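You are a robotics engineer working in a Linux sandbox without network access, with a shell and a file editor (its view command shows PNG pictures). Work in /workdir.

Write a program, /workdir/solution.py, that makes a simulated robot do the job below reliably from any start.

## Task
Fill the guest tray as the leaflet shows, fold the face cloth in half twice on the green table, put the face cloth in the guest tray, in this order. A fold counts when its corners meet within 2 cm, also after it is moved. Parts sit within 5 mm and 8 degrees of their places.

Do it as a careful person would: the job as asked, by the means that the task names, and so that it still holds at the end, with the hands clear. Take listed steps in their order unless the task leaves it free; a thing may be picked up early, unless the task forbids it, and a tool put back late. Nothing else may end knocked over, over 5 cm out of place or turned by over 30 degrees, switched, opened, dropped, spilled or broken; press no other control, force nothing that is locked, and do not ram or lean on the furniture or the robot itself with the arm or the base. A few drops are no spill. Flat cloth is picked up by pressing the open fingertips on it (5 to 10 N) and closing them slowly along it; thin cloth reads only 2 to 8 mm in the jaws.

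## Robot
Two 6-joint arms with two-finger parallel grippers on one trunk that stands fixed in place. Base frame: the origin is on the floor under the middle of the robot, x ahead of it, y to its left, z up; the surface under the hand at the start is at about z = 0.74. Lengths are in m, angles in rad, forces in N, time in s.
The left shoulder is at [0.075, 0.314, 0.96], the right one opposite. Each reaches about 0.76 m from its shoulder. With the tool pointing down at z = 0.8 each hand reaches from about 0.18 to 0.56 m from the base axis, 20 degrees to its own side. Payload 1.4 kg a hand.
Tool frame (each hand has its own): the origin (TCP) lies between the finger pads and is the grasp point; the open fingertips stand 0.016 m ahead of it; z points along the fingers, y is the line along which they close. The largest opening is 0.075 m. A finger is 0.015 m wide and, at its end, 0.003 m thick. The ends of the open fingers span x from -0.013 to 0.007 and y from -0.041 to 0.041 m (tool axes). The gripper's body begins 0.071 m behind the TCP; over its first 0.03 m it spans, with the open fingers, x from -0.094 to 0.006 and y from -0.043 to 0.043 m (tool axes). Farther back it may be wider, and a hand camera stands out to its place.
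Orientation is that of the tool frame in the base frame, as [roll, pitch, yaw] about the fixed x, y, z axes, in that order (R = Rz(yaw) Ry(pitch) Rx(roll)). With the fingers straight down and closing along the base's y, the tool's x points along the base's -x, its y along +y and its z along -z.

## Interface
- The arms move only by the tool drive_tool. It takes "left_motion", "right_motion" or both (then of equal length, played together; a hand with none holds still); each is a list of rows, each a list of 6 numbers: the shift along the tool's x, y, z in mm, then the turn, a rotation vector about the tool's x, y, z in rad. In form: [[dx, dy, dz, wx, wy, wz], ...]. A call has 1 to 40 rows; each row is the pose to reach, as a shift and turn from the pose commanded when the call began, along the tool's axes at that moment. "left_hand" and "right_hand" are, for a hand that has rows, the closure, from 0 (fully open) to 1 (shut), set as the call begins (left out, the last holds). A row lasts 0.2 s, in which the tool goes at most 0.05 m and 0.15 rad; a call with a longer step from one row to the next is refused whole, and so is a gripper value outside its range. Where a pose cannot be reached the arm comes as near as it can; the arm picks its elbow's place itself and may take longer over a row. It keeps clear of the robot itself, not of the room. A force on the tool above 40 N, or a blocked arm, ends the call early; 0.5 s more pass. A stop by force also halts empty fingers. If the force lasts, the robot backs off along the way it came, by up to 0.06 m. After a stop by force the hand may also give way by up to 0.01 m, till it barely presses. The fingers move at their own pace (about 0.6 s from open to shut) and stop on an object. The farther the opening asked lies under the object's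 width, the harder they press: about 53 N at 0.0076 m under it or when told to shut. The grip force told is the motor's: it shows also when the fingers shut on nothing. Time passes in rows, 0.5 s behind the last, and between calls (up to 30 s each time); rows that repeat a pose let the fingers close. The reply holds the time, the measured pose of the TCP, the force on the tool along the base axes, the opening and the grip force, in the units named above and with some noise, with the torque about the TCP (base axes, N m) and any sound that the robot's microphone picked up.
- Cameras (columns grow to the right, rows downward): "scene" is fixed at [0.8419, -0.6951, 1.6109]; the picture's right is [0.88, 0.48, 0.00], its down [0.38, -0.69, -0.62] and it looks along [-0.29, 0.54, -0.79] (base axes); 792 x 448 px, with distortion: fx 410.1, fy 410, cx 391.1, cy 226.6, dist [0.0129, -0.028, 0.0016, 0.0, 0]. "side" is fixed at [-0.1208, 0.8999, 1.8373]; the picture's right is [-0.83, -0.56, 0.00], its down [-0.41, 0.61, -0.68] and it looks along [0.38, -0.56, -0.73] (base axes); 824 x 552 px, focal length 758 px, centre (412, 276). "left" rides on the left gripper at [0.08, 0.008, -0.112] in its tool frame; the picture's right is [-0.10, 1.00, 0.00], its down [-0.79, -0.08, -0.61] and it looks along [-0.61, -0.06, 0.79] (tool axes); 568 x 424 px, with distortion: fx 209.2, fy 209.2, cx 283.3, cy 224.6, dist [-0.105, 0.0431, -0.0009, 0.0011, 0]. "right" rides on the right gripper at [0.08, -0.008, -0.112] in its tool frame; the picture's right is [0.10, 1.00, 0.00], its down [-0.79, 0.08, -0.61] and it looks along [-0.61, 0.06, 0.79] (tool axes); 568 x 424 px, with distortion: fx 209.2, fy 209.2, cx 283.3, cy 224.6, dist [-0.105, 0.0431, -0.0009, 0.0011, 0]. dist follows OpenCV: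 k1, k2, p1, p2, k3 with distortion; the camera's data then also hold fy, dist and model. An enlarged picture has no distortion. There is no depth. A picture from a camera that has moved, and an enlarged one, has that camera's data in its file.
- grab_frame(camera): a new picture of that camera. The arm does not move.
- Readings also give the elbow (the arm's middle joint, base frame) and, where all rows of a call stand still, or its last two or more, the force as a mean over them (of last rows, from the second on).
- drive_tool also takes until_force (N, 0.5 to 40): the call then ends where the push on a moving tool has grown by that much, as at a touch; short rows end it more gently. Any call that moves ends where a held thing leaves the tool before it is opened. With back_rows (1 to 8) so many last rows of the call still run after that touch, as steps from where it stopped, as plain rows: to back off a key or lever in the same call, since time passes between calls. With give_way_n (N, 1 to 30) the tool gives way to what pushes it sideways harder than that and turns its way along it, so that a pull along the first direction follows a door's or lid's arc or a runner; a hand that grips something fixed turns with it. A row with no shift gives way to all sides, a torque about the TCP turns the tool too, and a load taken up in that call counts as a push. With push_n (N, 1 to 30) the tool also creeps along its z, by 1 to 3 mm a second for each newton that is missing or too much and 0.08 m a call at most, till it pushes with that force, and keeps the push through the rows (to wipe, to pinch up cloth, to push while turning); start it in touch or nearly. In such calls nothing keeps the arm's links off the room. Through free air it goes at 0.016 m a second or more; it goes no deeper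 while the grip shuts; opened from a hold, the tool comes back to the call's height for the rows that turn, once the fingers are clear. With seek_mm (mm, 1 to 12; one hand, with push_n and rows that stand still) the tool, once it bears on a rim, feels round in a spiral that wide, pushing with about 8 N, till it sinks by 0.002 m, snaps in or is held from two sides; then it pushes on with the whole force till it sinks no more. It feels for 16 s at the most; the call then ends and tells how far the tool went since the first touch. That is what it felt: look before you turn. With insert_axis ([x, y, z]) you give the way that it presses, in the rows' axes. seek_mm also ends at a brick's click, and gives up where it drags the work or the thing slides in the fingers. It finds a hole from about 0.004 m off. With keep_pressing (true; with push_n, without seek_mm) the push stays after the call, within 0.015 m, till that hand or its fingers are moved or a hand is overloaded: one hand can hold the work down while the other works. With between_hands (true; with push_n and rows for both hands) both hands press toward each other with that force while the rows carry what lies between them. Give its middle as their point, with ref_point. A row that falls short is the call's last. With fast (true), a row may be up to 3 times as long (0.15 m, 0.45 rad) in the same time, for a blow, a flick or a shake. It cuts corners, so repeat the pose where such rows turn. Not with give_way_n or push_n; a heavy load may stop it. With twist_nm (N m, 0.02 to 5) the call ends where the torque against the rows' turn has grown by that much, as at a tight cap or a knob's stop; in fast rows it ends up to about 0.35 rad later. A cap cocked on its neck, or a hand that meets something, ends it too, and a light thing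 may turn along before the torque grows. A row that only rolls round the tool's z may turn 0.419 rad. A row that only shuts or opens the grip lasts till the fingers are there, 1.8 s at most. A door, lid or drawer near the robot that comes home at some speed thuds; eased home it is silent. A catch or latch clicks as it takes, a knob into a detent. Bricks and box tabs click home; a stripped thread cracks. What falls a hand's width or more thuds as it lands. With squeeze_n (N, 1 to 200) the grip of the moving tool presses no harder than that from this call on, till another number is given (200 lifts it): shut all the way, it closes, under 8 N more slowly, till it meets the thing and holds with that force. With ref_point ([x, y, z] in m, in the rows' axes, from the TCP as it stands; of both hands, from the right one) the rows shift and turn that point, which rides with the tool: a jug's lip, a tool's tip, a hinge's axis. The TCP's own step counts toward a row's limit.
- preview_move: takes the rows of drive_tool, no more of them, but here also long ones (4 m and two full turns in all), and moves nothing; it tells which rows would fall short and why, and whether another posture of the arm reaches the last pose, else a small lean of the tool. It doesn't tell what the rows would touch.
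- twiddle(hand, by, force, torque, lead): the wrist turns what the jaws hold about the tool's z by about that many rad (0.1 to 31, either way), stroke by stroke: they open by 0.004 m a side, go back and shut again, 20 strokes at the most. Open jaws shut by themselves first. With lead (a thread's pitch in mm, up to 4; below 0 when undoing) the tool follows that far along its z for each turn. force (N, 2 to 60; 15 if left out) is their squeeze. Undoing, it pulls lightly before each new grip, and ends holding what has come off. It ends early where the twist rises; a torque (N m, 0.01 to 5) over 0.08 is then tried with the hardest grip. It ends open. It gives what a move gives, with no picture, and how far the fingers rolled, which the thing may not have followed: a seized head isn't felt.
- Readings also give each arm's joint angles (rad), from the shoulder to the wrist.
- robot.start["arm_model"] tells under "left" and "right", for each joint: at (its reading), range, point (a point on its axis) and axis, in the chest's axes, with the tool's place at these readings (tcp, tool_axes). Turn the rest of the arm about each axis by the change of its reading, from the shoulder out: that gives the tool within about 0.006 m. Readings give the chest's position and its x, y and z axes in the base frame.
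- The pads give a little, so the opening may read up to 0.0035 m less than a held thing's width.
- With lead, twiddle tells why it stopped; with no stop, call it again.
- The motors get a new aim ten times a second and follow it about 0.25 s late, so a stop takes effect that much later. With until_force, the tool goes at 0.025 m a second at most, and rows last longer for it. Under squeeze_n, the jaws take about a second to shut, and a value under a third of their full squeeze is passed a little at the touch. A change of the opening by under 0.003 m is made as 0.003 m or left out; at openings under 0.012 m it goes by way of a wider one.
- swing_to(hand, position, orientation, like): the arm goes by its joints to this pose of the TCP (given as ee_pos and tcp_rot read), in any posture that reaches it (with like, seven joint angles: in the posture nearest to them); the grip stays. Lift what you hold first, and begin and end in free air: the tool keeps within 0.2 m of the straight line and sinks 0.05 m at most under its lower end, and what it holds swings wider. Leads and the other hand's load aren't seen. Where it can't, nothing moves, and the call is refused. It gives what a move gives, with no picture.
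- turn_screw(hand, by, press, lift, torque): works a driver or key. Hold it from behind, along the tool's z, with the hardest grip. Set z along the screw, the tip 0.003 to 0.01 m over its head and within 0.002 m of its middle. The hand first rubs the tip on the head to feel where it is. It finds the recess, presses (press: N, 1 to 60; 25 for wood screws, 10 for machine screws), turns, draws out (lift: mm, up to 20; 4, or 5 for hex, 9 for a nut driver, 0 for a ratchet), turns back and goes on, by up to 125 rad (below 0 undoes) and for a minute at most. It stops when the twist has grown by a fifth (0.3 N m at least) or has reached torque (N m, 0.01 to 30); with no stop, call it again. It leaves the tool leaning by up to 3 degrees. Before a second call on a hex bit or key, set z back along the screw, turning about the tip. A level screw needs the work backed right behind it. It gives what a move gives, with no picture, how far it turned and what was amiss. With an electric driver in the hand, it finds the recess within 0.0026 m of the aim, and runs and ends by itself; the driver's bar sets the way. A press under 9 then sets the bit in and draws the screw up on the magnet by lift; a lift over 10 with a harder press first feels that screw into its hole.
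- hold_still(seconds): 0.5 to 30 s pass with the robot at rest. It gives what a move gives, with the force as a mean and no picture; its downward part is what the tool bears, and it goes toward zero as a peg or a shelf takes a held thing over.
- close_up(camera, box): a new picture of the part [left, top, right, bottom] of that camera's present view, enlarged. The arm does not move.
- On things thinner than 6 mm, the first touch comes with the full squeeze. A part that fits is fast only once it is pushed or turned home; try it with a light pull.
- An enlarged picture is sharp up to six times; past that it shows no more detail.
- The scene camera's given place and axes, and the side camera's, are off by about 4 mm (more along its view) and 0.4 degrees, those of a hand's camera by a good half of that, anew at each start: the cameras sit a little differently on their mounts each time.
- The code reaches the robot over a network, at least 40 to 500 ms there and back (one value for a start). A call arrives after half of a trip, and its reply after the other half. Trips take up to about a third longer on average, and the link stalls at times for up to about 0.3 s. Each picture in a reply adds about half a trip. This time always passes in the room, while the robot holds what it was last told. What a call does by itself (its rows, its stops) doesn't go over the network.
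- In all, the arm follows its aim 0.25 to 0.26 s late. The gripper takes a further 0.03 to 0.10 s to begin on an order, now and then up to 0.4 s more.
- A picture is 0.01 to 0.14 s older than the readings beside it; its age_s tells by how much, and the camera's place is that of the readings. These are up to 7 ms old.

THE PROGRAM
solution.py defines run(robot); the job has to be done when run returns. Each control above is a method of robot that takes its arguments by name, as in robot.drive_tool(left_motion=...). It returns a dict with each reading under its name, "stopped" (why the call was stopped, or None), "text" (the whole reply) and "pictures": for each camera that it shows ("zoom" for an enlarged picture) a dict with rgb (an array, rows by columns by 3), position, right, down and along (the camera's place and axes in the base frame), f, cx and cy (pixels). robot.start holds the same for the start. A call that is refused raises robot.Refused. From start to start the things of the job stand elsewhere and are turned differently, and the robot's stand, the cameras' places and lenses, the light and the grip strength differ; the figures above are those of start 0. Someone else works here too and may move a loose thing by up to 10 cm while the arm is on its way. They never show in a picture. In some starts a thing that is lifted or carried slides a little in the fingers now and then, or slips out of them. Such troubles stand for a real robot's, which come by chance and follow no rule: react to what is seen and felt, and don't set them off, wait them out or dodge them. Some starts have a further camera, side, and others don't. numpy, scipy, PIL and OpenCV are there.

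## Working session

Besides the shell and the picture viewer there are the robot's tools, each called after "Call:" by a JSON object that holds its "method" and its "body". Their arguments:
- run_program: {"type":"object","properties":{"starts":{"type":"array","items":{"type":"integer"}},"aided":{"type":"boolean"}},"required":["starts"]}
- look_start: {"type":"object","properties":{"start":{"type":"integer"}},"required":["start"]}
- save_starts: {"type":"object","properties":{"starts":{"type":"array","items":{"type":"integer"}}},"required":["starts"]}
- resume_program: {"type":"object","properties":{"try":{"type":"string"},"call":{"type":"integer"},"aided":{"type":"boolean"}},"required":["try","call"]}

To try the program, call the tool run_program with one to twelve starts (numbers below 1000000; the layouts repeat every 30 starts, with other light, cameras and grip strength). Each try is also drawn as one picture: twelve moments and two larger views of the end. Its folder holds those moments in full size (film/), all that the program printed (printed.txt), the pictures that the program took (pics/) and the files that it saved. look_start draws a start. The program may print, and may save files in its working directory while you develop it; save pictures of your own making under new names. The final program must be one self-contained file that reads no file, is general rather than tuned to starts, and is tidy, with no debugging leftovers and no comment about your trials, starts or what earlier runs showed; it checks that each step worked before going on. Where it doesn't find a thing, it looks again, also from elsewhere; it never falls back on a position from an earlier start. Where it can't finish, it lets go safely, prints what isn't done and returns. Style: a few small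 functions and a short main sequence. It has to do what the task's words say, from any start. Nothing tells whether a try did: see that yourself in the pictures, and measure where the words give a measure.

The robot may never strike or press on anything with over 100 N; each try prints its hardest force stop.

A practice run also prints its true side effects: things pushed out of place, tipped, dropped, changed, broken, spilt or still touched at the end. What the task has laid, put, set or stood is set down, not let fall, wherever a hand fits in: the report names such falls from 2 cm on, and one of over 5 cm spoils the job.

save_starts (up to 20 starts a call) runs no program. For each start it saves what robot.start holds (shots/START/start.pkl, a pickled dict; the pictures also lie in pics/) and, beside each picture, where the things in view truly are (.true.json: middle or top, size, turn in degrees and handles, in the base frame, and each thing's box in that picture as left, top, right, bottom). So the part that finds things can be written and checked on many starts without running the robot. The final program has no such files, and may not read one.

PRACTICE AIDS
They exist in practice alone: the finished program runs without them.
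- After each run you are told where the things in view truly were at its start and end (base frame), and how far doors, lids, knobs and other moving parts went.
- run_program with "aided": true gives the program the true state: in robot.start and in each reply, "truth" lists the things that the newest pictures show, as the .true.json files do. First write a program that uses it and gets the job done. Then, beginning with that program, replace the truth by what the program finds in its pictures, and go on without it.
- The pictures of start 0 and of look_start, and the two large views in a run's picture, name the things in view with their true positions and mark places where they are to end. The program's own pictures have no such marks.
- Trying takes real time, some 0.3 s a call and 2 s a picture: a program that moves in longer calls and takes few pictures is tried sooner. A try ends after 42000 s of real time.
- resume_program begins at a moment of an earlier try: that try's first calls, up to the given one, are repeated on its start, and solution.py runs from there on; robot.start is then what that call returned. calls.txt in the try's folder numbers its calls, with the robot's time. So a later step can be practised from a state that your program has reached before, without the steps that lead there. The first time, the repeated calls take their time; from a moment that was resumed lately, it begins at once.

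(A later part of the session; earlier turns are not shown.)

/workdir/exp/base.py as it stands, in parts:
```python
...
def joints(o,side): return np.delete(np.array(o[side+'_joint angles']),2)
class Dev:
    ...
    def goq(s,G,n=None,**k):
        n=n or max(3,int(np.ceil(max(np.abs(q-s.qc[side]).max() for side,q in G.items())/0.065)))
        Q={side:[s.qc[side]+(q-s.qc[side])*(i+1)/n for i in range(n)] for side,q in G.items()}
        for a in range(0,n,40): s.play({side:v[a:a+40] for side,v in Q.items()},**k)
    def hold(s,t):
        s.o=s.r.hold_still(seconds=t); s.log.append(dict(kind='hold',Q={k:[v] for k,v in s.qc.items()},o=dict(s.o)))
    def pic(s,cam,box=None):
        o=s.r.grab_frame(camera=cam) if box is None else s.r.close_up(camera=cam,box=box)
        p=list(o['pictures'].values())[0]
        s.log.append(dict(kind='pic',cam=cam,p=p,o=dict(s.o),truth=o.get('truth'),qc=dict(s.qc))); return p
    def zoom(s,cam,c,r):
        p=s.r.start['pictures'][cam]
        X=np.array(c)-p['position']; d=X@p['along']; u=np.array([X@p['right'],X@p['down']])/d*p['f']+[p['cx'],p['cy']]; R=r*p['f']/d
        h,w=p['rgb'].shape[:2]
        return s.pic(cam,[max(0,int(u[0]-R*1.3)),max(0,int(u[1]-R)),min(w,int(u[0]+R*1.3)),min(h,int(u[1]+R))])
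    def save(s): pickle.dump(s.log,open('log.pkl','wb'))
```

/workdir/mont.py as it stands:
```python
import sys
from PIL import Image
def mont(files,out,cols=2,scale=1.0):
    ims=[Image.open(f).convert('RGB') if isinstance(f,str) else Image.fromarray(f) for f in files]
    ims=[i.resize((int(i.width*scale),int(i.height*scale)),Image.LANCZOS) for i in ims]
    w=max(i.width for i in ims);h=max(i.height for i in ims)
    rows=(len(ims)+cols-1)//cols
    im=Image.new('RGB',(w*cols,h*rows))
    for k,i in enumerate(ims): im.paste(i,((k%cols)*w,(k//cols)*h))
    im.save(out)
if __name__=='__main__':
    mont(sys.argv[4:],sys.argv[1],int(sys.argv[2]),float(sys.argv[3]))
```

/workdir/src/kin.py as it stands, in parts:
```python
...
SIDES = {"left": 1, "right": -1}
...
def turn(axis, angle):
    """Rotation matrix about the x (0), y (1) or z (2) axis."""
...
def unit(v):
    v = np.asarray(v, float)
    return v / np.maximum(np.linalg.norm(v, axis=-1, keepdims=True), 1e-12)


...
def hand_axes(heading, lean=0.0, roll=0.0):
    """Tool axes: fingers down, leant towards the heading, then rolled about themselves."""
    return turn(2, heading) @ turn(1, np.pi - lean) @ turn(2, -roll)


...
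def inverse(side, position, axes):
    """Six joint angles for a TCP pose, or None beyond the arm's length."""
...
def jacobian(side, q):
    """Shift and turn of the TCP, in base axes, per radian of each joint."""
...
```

```bash
cd /workdir; ls runs/006_start0; python3 - <<'E'
exec(open('src/kin.py').read());exec(open('exp/base.py').read())
import glob
np.set_printoptions(precision=2,suppress=True,linewidth=200)
for f in sorted(glob.glob('runs/006*/**/log.pkl',recursive=True)):
  L=pickle.load(open(f,'rb'))
  for side in SIDES:
    E=[];T=[];S=[]
    for i,l in enumerate(L):
        q=joints(l['o'],side); qc=l['Q'][side][-1]
        tau=jacobian(side,q).T@np.r_[l['o'][side+'_wrist_force'],l['o'][side+'_torque']]
        if l['kind']=='move': dq=qc-(L[i-1]['Q'][side][-1] if i else qc)
        E.append(qc-q);T.append(tau);S.append(dq)
        if side=='left' and 'start0' in f and (i<14 or i>=32): print(l['kind'],dq,((qc-q)*1000).round(),tau)
    E=np.array(E);T=np.array(T);S=np.array(S)
    h=np.array([l['kind']=='hold' for l in L])
    print(f,side,'kp',np.array([np.polyfit(E[:,j],-T[:,j],1) for j in range(6)]).T)
    print(' +',np.array([1000*E[h&(S[:,j]>.08),j].mean() for j in range(6)]),np.array([1000*E[h&(S[:,j]>.08),j].std() for j in range(6)]))
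    print(' -',np.array([1000*E[h&(S[:,j]<-.08),j].mean() for j in range(6)]),np.array([1000*E[h&(S[:,j]<-.08),j].std() for j in range(6)]))
E
```

```text
calls.txt
film
film.png
log.pkl
pics
printed.txt
solution.py
move [0. 0. 0. 0. 0. 0.] [-12. -18.  13. -17. -19.  15.] [ 0.18 -0.2  -0.96 -0.61 -0.03 -0.03]
hold [0. 0. 0. 0. 0. 0.] [-12. -18.  13.  -8. -16.  12.] [-0.14 -0.45 -1.34 -0.76  0.09 -0.02]
hold [0. 0. 0. 0. 0. 0.] [-12. -18.  13.  -8. -16.  12.] [ 0.07 -0.11 -0.91 -0.61  0.07 -0.03]
move [-0.13 -0.39 -0.29  0.59  0.11 -0.28] [ -6. -11. -17.  27.  17. -17.] [ 0.28  0.38  0.28 -0.14 -0.2   0.07]
hold [-0.13 -0.39 -0.29  0.59  0.11 -0.28] [ -6. -11. -17.  16.  12. -14.] [ 0.03  0.45  0.44 -0.   -0.    0.05]
move [ 0.41  0.52 -0.67  0.31  0.52  0.79] [ 11.  18. -33.  34.  28.  31.] [-0.53  0.46  1.06  0.69  0.24 -0.16]
hold [ 0.41  0.52 -0.67  0.31  0.52  0.79] [  8.  18. -29.  25.  11.  15.] [-0.47  0.65  1.23  0.71  0.17 -0.13]
move [-0.06  0.23  0.16 -0.01 -0.19 -0.12] [ -9.  15.  14.   8. -20. -17.] [ 0.01 -0.47 -0.4  -0.02  0.02  0.04]
hold [-0.06  0.23  0.16 -0.01 -0.19 -0.12] [ -9.  15.  14.   8. -16. -14.] [ 0.26  0.05 -0.1  -0.18 -0.1   0.08]
move [ 0.33 -0.17  0.15  0.02  0.01 -0.66] [  6. -29.  17.  11.  -8. -24.] [-0.07 -0.23 -1.21 -0.98  0.05  0.01]
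hold [ 0.33 -0.17  0.15  0.02  0.01 -0.66] [  6. -29.  17.  11.  -8. -15.] [-0.09 -0.48 -1.35 -0.91  0.14 -0.02]
hold [ 0.33 -0.17  0.15  0.02  0.01 -0.66] [  6. -29.  17.  11.  -8. -15.] [-0.26 -0.24 -0.88 -0.67  0.18 -0.02]
move [-0.04  0.48 -0.48 -0.34 -0.27  0.4 ] [ -8.  23. -23. -18. -22.  18.] [ 0.23  0.38  1.28  1.09 -0.04 -0.04]
hold [-0.04  0.48 -0.48 -0.34 -0.27  0.4 ] [ -8.  23. -23. -12. -16.  13.] [ 0.62  0.5   1.59  1.36 -0.14 -0.01]
move [0.01 0.01 0.01 0.01 0.01 0.01] [  5.  23. -18.  13.  -2.  15.] [ 0.05  0.26  1.02  0.76  0.01 -0.02]
move [0.01 0.01 0.01 0.01 0.01 0.01] [  4.  22. -10.  12.   4.  11.] [-0.26  0.22  1.    0.75  0.15 -0.1 ]
move [0.01 0.01 0.01 0.01 0.01 0.01] [ 7. 25. -2. 17. 10. 12.] [ 0.02 -0.19  0.35  0.45 -0.   -0.06]
move [0.01 0.01 0.01 0.01 0.01 0.01] [ 6. 24.  4. 16. 15. 13.] [-0.07 -0.15  0.22  0.3   0.05 -0.11]
move [0.01 0.01 0.01 0.01 0.01 0.01] [ 9. 27.  7. 15. 18. 17.] [-0.21 -0.35 -0.24  0.    0.07 -0.05]
move [0.01 0.01 0.01 0.01 0.01 0.01] [ 5. 23. 12.  9. 12. 11.] [ 0.11 -0.21  0.15  0.27 -0.06 -0.06]
move [0.01 0.01 0.01 0.01 0.01 0.01] [ 6. 20. 13. 12. 13. 16.] [-0.19 -0.38 -0.22  0.04  0.07 -0.  ]
move [0.01 0.01 0.01 0.01 0.01 0.01] [ 7. 23. 14. 13. 15. 13.] [-0.01 -0.36 -0.34 -0.04  0.   -0.05]
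move [-0.01 -0.01 -0.01 -0.01 -0.01 -0.01] [ 1. 15.  4.  3.  7.  5.] [-0.07 -0.24  0.01  0.16  0.03 -0.04]
move [-0.01 -0.01 -0.01 -0.01 -0.01 -0.01] [-4.  7. -4. -3. -1. -1.] [ 0.02  0.06  0.41  0.34  0.03 -0.01]
move [-0.01 -0.01 -0.01 -0.01 -0.01 -0.01] [ -8.   1. -12. -11.  -7.  -7.] [ 0.35  0.35  0.61  0.31 -0.17  0.09]
move [-0.01 -0.01 -0.01 -0.01 -0.01 -0.01] [ -9.  -7. -13. -16. -13. -15.] [ 0.29  0.41  0.61  0.28 -0.19  0.08]
move [-0.01 -0.01 -0.01 -0.01 -0.01 -0.01] [ -5. -15. -18. -15. -12. -15.] [ 0.17  0.6   0.58  0.09 -0.13  0.08]
move [-0.01 -0.01 -0.01 -0.01 -0.01 -0.01] [ -6. -23. -19. -12. -12. -14.] [ 0.32  0.53  0.73  0.32 -0.2   0.08]
move [-0.01 -0.01 -0.01 -0.01 -0.01 -0.01] [ -9. -29. -13. -13. -11. -13.] [ 0.39  0.58  0.35 -0.09 -0.15  0.08]
move [-0.01 -0.01 -0.01 -0.01 -0.01 -0.01] [ -8. -29. -19. -13. -12. -11.] [ 0.31  0.27  0.15 -0.04 -0.15  0.09]
move [0.01 0.01 0.01 0.01 0.01 0.01] [ -2. -21. -11.  -3.  -4.  -3.] [-0.04  0.44  0.12 -0.21  0.02 -0.  ]
move [0.01 0.01 0.01 0.01 0.01 0.01] [  1. -13.  -5.   3.   2.   4.] [ 0.13 -0.09 -0.3  -0.25 -0.07 -0.04]
move [0.01 0.01 0.01 0.01 0.01 0.01] [ 9. -6.  3. 11. 10. 12.] [ 0.2  -0.5  -0.71 -0.33 -0.09  0.01]
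move [0.01 0.01 0.01 0.01 0.01 0.01] [ 6.  2.  8. 18. 13. 16.] [-0.33 -0.32 -0.65 -0.4   0.16 -0.11]
move [0.01 0.01 0.01 0.01 0.01 0.01] [ 6. 10. 14. 12. 14. 14.] [-0.22 -0.62 -0.62 -0.13  0.1  -0.08]
move [0.01 0.01 0.01 0.01 0.01 0.01] [ 3. 16. 15.  9. 10.  8.] [ 0.   -0.46 -0.4  -0.03 -0.02 -0.02]
move [0.01 0.01 0.01 0.01 0.01 0.01] [ 4. 19. 18. 10. 13. 12.] [-0.29 -0.53 -0.43 -0.02  0.19 -0.14]
move [0.01 0.01 0.01 0.01 0.01 0.01] [ 9. 20. 17. 11. 14. 13.] [-0.37 -0.24 -0.09  0.09  0.16 -0.08]
runs/006_start0/log.pkl left kp [[21.37 -5.31 49.84 -9.48 -1.54  2.69]
 [ 0.    0.03  0.04  0.03 -0.02  0.02]]
 + [ 6.89 21.79 15.63 14.08 10.95 14.27] [1.43 4.37 2.05 5.38 2.3  1.3 ]
 - [ -4.66 -22.51 -21.81 -13.39 -15.29 -14.03] [0.85 5.91 5.64 2.57 2.71 1.43]
runs/006_start0/log.pkl right kp [[ 18.93   3.24  48.53 -12.09  -1.57   4.02]
 [  0.03  -0.06   0.05   0.07   0.01   0.  ]]
 + [ 4.42 16.88 14.4  17.09 13.12 10.67] [3.8  1.19 3.03 5.28 1.95 2.86]
 - [ -8.33 -19.4  -19.64 -19.91 -12.37 -11.31] [1.55 3.75 4.56 3.4  2.62 2.42]
runs/006_start2/log.pkl left kp [[17.4  -3.52 49.62 -8.95  2.63  3.05]
 [ 0.01  0.06  0.01  0.03 -0.04  0.02]]
 + [ 6.89 19.29 15.93 13.42 15.95 14.98] [2.84 4.69 3.31 1.68 2.28 1.29]
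 - [ -5.   -20.06 -21.81 -13.67 -16.29 -12.03] [2.01 4.75 3.3  3.09 1.82 1.62]
runs/006_start2/log.pkl right kp [[22.88  2.53 48.92 -8.09 -2.34  3.55]
 [ 0.02 -0.11 -0.06  0.04  0.   -0.  ]]
 + [ 5.67 18.88 15.77 14.95 10.45 13.27] [1.27 2.05 2.91 1.81 1.75 1.4 ]
 - [ -8.58 -21.5  -17.89 -22.31 -13.04 -13.91] [2.58 4.66 4.57 2.33 2.7  2.52]
```

```bash
cd /workdir; cat > exp/e2.py <<'E'
def run(robot):
    D=Dev(robot); rng=np.random.default_rng(1)
    T={t['name']:t for t in robot.start['truth'] if 'centre' in t}
    tray=np.array(T['guest tray']['centre'])
    park=lambda side:np.array([-0.9,-0.5,1.9,1.2,np.pi/2,0])
    D.goq({s:park(s) for s in SIDES}); D.hold(0.5)
    for cam in ('scene','side'):
        D.pic(cam); D.zoom(cam,tray,0.2)
    a=np.radians(T['guest tray']['yaw']); D.zoom('side',tray+0.1*np.array([-np.sin(a),np.cos(a),0]),0.11)
    for side,s in SIDES.items():
        for i in range(18):
            while True:
                a=-s*rng.uniform(-0.2,1.0); r=rng.uniform(0.25,0.55)
                p=np.array([0.06+r*np.cos(a),s*0.3+r*np.sin(a),rng.uniform(0.87,1.05)])
                q=inverse(side,p,hand_axes(a+rng.uniform(-.9,.9),rng.uniform(-0.2,0.6),rng.uniform(-1.3,1.3)))
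                if q is not None and abs(q[3])<1.45 and q[2]>0.6 and abs(q[5])<1.9 and p[0]<0.52: break
            D.goq({side:q}); D.hold(0.5); D.pic(side)
            if i<3:
                D.zoom('scene',p+[0,0,0.1],0.2)
        D.goq({side:park(side)},**{side+'_hand':1}); D.pic(side); D.pic(side,[200,150,366,274])
    D.save()
E
cat src/kin.py exp/base.py exp/e2.py > solution.py
```

```text
(no output)
```

Call:
{"method": "run_program", "body": {"starts": [6,22,27], "aided": true}}

```text
start 6: the program ran to its end; ended at 240 s after 130 calls; force stops 0; side effects: none; picture: runs/007_start6/film.png
truly, at the start (base frame, m): guest tray middle [0.49, -0.192, 0.753], turned 168.0 degrees; round soap dish middle [0.748, 0.284, 0.751], turned 126.0 degrees; round honey soap middle [0.634, 0.195, 0.754], turned -131.0 degrees; hand salve pot middle [0.694, 0.431, 0.761], turned -4.0 degrees; votive candle middle [0.386, 0.182, 0.765], turned -64.0 degrees; lip balm tube middle [0.422, 0.314, 0.773], turned -93.0 degrees; face cloth middle [0.539, 0.109, 0.761], its own corners [[0.557, 0.1, 0.743], [0.585, 0.011, 0.751], [0.576, 0.011, 0.771], [0.579, 0.244, 0.743]], 26% lying open; green table top [0.66, 0.05, 0.74], turned -90.0 degrees; guest tray top [0.501, -0.142, 0.746], turned 168.0 degrees
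truly, at the end (base frame, m): guest tray middle [0.49, -0.192, 0.753], turned 168.0 degrees; round soap dish middle [0.748, 0.284, 0.751], turned 126.0 degrees; round honey soap middle [0.634, 0.195, 0.754], turned -131.0 degrees; hand salve pot middle [0.694, 0.431, 0.761], turned -4.0 degrees; votive candle middle [0.386, 0.182, 0.765], turned -64.0 degrees; lip balm tube middle [0.422, 0.314, 0.773], turned -93.0 degrees; face cloth middle [0.539, 0.109, 0.761], its own corners [[0.557, 0.1, 0.743], [0.585, 0.011, 0.751], [0.576, 0.011, 0.771], [0.579, 0.244, 0.743]], 26% lying open; green table top [0.66, 0.05, 0.74], turned -90.0 degrees; guest tray top [0.501, -0.142, 0.746], turned 168.0 degrees

start 22: the program ran to its end; ended at 273 s after 130 calls; force stops 0; side effects: none; picture: runs/007_start22/film.png
truly, at the start (base frame, m): guest tray middle [0.474, -0.166, 0.753], turned -91.0 degrees; round soap dish middle [0.622, 0.175, 0.751], turned 60.0 degrees; round honey soap middle [0.588, 0.367, 0.754], turned 126.0 degrees; hand salve pot middle [0.747, 0.36, 0.761], turned 142.0 degrees; votive candle middle [0.4, 0.172, 0.765], turned -47.0 degrees; lip balm tube middle [0.494, 0.341, 0.773], turned -94.0 degrees; face cloth middle [0.489, 0.059, 0.761], its own corners [[0.507, 0.05, 0.743], [0.535, -0.039, 0.751], [0.526, -0.039, 0.771], [0.529, 0.194, 0.743]], 26% lying open; green table top [0.61, 0.0, 0.74], turned -90.0 degrees; guest tray top [0.422, -0.165, 0.746], turned -91.0 degrees
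truly, at the end (base frame, m): guest tray middle [0.474, -0.166, 0.753], turned -91.0 degrees; round soap dish middle [0.622, 0.175, 0.751], turned 60.0 degrees; round honey soap middle [0.588, 0.367, 0.754], turned 126.0 degrees; hand salve pot middle [0.747, 0.36, 0.761], turned 142.0 degrees; votive candle middle [0.4, 0.172, 0.765], turned -47.0 degrees; lip balm tube middle [0.494, 0.341, 0.773], turned -94.0 degrees; face cloth middle [0.489, 0.059, 0.761], its own corners [[0.507, 0.05, 0.743], [0.535, -0.039, 0.751], [0.526, -0.039, 0.771], [0.529, 0.194, 0.743]], 26% lying open; green table top [0.61, 0.0, 0.74], turned -90.0 degrees; guest tray top [0.422, -0.165, 0.746], turned -91.0 degrees

start 27: the program ran to its end; ended at 218 s after 130 calls; force stops 0; side effects: none; picture: runs/007_start27/film.png
truly, at the start (base frame, m): guest tray middle [0.422, -0.247, 0.753], turned 15.0 degrees; round soap dish middle [0.429, 0.193, 0.751], turned -37.0 degrees; round honey soap middle [0.739, 0.375, 0.754], turned 18.0 degrees; hand salve pot middle [0.513, 0.299, 0.761], turned 39.0 degrees; votive candle middle [0.296, 0.375, 0.765], turned 169.0 degrees; lip balm tube middle [0.315, 0.229, 0.773], turned -61.0 degrees; face cloth middle [0.503, 0.076, 0.763], its own corners [[0.524, 0.069, 0.743], [0.53, -0.031, 0.749], [0.484, 0.099, 0.799], [0.564, 0.185, 0.743]], 24% lying open; green table top [0.61, 0.0, 0.74], turned -90.0 degrees; guest tray top [0.435, -0.297, 0.746], turned 15.0 degrees
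truly, at the end (base frame, m): guest tray middle [0.422, -0.247, 0.753], turned 15.0 degrees; round soap dish middle [0.429, 0.193, 0.751], turned -37.0 degrees; round honey soap middle [0.739, 0.375, 0.754], turned 18.0 degrees; hand salve pot middle [0.513, 0.299, 0.761], turned 39.0 degrees; votive candle middle [0.296, 0.375, 0.765], turned 169.0 degrees; lip balm tube middle [0.315, 0.229, 0.773], turned -61.0 degrees; face cloth middle [0.503, 0.076, 0.763], its own corners [[0.524, 0.069, 0.743], [0.53, -0.031, 0.749], [0.484, 0.099, 0.799], [0.564, 0.185, 0.743]], 24% lying open; green table top [0.61, 0.0, 0.74], turned -90.0 degrees; guest tray top [0.435, -0.297, 0.746], turned 15.0 degrees
```

```bash
cd /workdir; python3 - <<'E'
import pickle
from mont import mont
L=[l for l in pickle.load(open('runs/007_start6/log.pkl','rb')) if l['kind']=='pic']
print([l['cam'] for l in L])
mont([L[i]['p']['rgb'] for i in (2,3,4,1)],'v/a.png',2,0.9)
E
```

```text
['scene', 'scene', 'side', 'side', 'side', 'left', 'scene', 'left', 'scene', 'left', 'scene', 'left', 'left', 'left', 'left', 'left', 'left', 'left', 'left', 'left', 'left', 'left', 'left', 'left', 'left', 'left', 'left', 'left', 'right', 'scene', 'right', 'scene', 'right', 'scene', 'right', 'right', 'right', 'right', 'right', 'right', 'right', 'right', 'right', 'right', 'right', 'right', 'right', 'right', 'right', 'right', 'right']
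```

View /workdir/v/a.png

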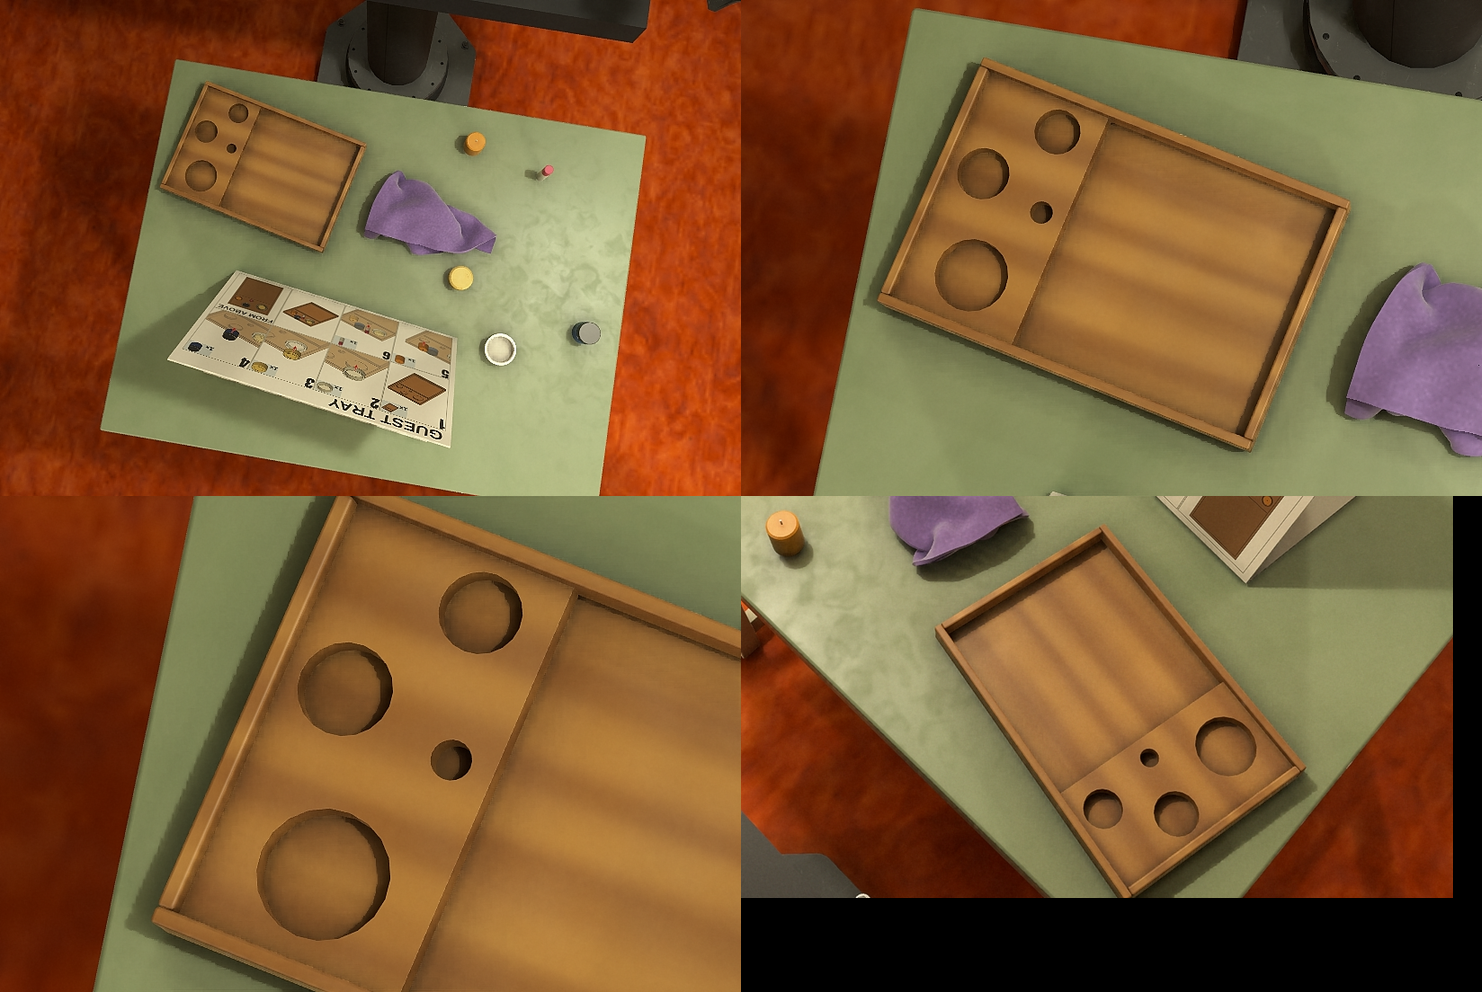

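```bash
cd /workdir; python3 - <<'E'
import pickle
from mont import mont
L=[l for l in pickle.load(open('runs/007_start6/log.pkl','rb')) if l['kind']=='pic']
mont([L[i]['p']['rgb'][:,112:680] for i in (6,8,10)]+[L[i]['p']['rgb'] for i in (28,30,12,13,26,27)],'v/a.png',3,0.9)
E
```

```text
(no output)
```

View /workdir/v/a.png

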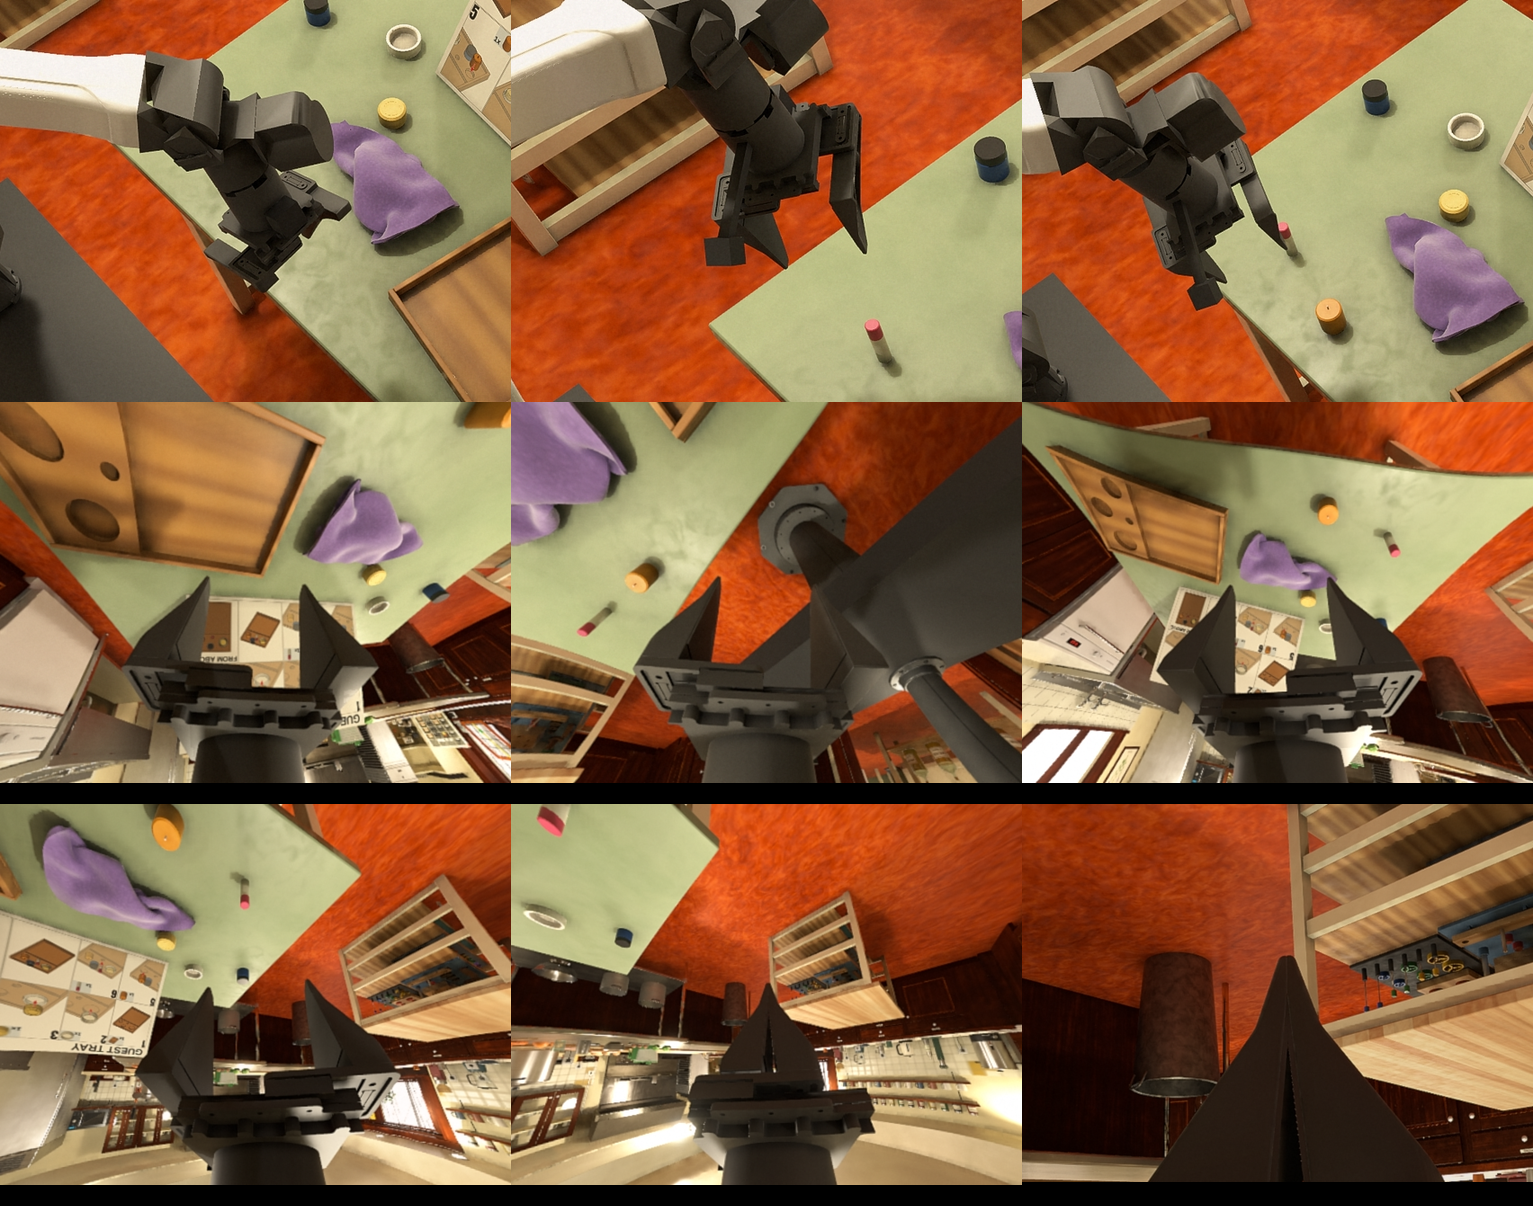

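```bash
cd /workdir
cat > src/cam.py <<'E'


# ------------------------------------------------------------------ pictures

class View:
    """One picture with its camera's pose (axes: right, down, along as columns)."""

    def __init__(self, picture):
        self.rgb = picture["rgb"]
        self.size = np.array(self.rgb.shape[1::-1])
        self.position = np.array(picture["position"], float)
        self.axes = Rotation.from_matrix(np.array([picture[k] for k in ("right", "down", "along")]).T).as_matrix()
        self.focal = np.array([picture["f"], picture.get("fy", picture["f"])])
        self.centre = np.array([picture["cx"], picture["cy"]]) - 0.5
        self.dist = np.array(picture.get("dist", np.zeros(5)), float)

    def project(self, points, pose=None):
        """Pixels of points; those behind or far beside the camera land far outside the picture."""
        position, axes = pose or (self.position, self.axes)
        c = (np.asarray(points, float) - position) @ axes
        depth = np.maximum(c[..., 2], 1e-4)
        x, y = c[..., 0] / depth, c[..., 1] / depth
        k1, k2, p1, p2, k3 = self.dist
        r2 = np.minimum(x * x + y * y, 4.0)
        gain = 1 + r2 * (k1 + r2 * (k2 + r2 * k3))
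        xc, yc = np.clip(x, -2, 2), np.clip(y, -2, 2)
        return np.stack([x * gain + 2 * p1 * xc * yc + p2 * (r2 + 2 * xc * xc),
                         y * gain + 2 * p2 * xc * yc + p1 * (r2 + 2 * yc * yc)], -1) * self.focal + self.centre

    def rays(self, pixels):
        flat = ((np.asarray(pixels, float) - self.centre) / self.focal).reshape(-1, 1, 2)
        flat = cv2.undistortPointsIter(flat, np.eye(3), self.dist, None, None, (cv2.TERM_CRITERIA_COUNT, 30, 0))
        return unit(np.c_[flat[:, 0], np.ones(len(flat))] @ self.axes.T).reshape(*np.shape(pixels)[:-1], 3)

    def on_level(self, pixels, z):
        """Where the rays of the pixels meet the level z."""
        rays = self.rays(pixels)
        return self.position + rays * ((z - self.position[2]) / np.minimum(rays[..., 2:], -1e-3))

    def inside(self, pixels, margin=0):
        return np.all((pixels >= margin) & (pixels <= self.size - 1 - margin), -1)

    def scale(self, points):
        """Pixels per metre at the points."""
        return self.focal[0] / np.maximum((points - self.position) @ self.axes[:, 2], 0.01)


def sample(image, pixels):
    """Bilinear values of an image at pixels of any shape."""
    flat = np.clip(pixels.reshape(-1, 2), -1e4, 1e4).astype(np.float32)
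    grid = np.resize(flat, (-(-max(len(flat), 1) // 512), 512, 2))
    values = cv2.remap(image, grid, None, cv2.INTER_LINEAR, borderMode=cv2.BORDER_REPLICATE)
    return values.reshape(-1, *image.shape[2:])[:len(flat)].reshape(*pixels.shape[:-1], *image.shape[2:])
E
cat > dev.py <<'E'
import pickle,glob,json,sys,time
for f in ('kin','cam'): exec(open(f'/workdir/src/{f}.py').read())
from mont import mont
np.set_printoptions(precision=4,suppress=True,linewidth=200)
def joints(o,side): return np.delete(np.array(o[side+'_joint angles']),2)
def truth(s):
    T={}
    for k in (s%30,s%30+30):
      for f in glob.glob(f'/workdir/shots/{k}/pics/*.true.json'):
        for t in json.load(open(f))['things']:
            n=t['name'].split()[-1]
            if t['name']=='cheese press leaflet': continue
            if n=='tray' and 'top' in t: n='bay'
            T[n]=dict(t,c=np.array(t.get('centre',t.get('top'))))
    return T
E
python3 - <<'E'
exec(open('dev.py').read())
ims=[]
for s,k in ((6,3),(22,3)):
    L=[l for l in pickle.load(open(f'runs/007_start{s}/log.pkl','rb')) if l['kind']=='pic']
    T=truth(s); v=View(L[k]['p']); R=turn(2,np.radians(T['tray']['yaw']))
    X,Y=np.meshgrid(np.arange(-130,130,1/3)/1000,np.arange(180,20,-1/3)/1000)
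    P=np.stack([X,Y,0*X+0.005],-1)@R.T+T['tray']['c']
    im=sample(v.rgb,v.project(P)); im[::30]//=2; im[:,::30]//=2; im[:,390]=255; im[240]=255
    ims.append(im)
mont(ims,'v/a.png',2)
E
```

```text
(no output)
```

View /workdir/v/a.png

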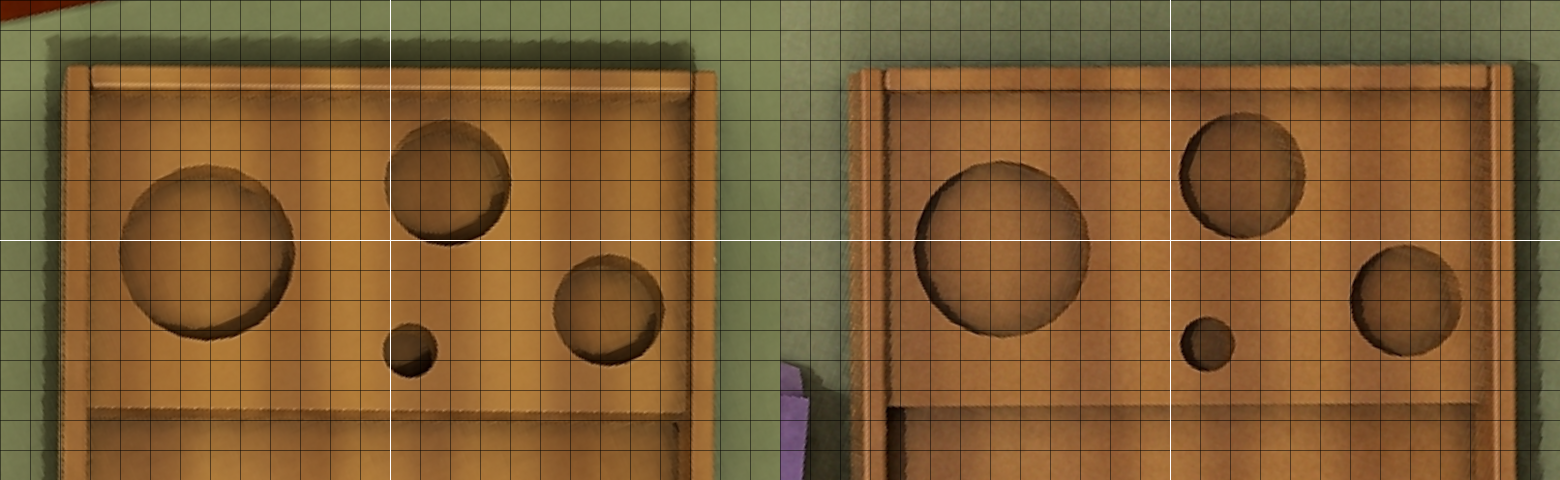

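```bash
cd /workdir
python3 - <<'E'
exec(open('dev.py').read())
# colour statistics of things in start pictures
H={'dish':.022,'soap':.028,'pot':.042,'candle':.044,'tube':.066}
S={}
tiles=[]
for s in range(40):
    d=pickle.load(open(f'shots/{s}/start.pkl','rb')); T=truth(s)
    for cam,p in d['pictures'].items():
        v=View(p); f=cv2.GaussianBlur(v.rgb.astype(np.float32),(0,0),0.7)+4
        X,Y=np.meshgrid(np.arange(-.3,.3,.01),np.arange(-.4,.4,.01))
        u=v.project(np.stack([X,Y,0*X],-1)+T['table']['c']); c=sample(f,u)[v.inside(u)]
        l=np.log(c); a=l[:,0]-l[:,1]; b=l[:,2]-l[:,1]
        g=(a<0.08)&(b<-0.22)&(c[:,1]>50)
        t=np.median(c[g],0); S.setdefault('table_'+('fix' if cam in('scene','side') else 'hand'),[]).append([np.median(a[g]),np.median(b[g]),np.log(t[1])])
        if cam in('scene','side'):
            rel=lambda c:[np.log(c[0]/c[1]/t[0]*t[1]),np.log(c[2]/c[1]/t[2]*t[1]),np.log(c[1]/t[1])]
            for n in ('bay','cloth'):
                S.setdefault(n,[]).append(rel(sample(f,v.project(T[n]['c'][None]))[0]))
    v=View(d['pictures']['scene'])
    if s<24:
      tiles.append(np.hstack([cv2.resize(cv2.getRectSubPix(v.rgb,(40,40),tuple(v.project(T[n]['c']))),(80,80),interpolation=cv2.INTER_CUBIC) for n in H]))
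for k,v in S.items(): print(k,np.percentile(v,[0,10,50,90,100],axis=0).T.round(2).tolist())
mont(tiles,'v/a.png',3)
E
```

```text
table_fix [[-0.12, -0.05, -0.01, 0.02, 0.04], [-0.39, -0.37, -0.33, -0.29, -0.24], [4.85, 4.96, 5.07, 5.19, 5.31]]
bay [[0.02, 0.28, 0.37, 0.42, 0.46], [-0.39, -0.36, -0.29, -0.12, 0.27], [-1.12, -0.49, -0.23, -0.1, 0.46]]
cloth [[0.01, 0.21, 0.28, 0.31, 0.37], [-0.14, 0.43, 0.62, 0.66, 0.71], [-1.96, -0.77, -0.43, -0.22, 0.53]]
table_hand [[-0.09, -0.05, -0.01, 0.02, 0.06], [-0.39, -0.37, -0.33, -0.28, -0.25], [4.75, 4.95, 5.08, 5.27, 5.39]]
```

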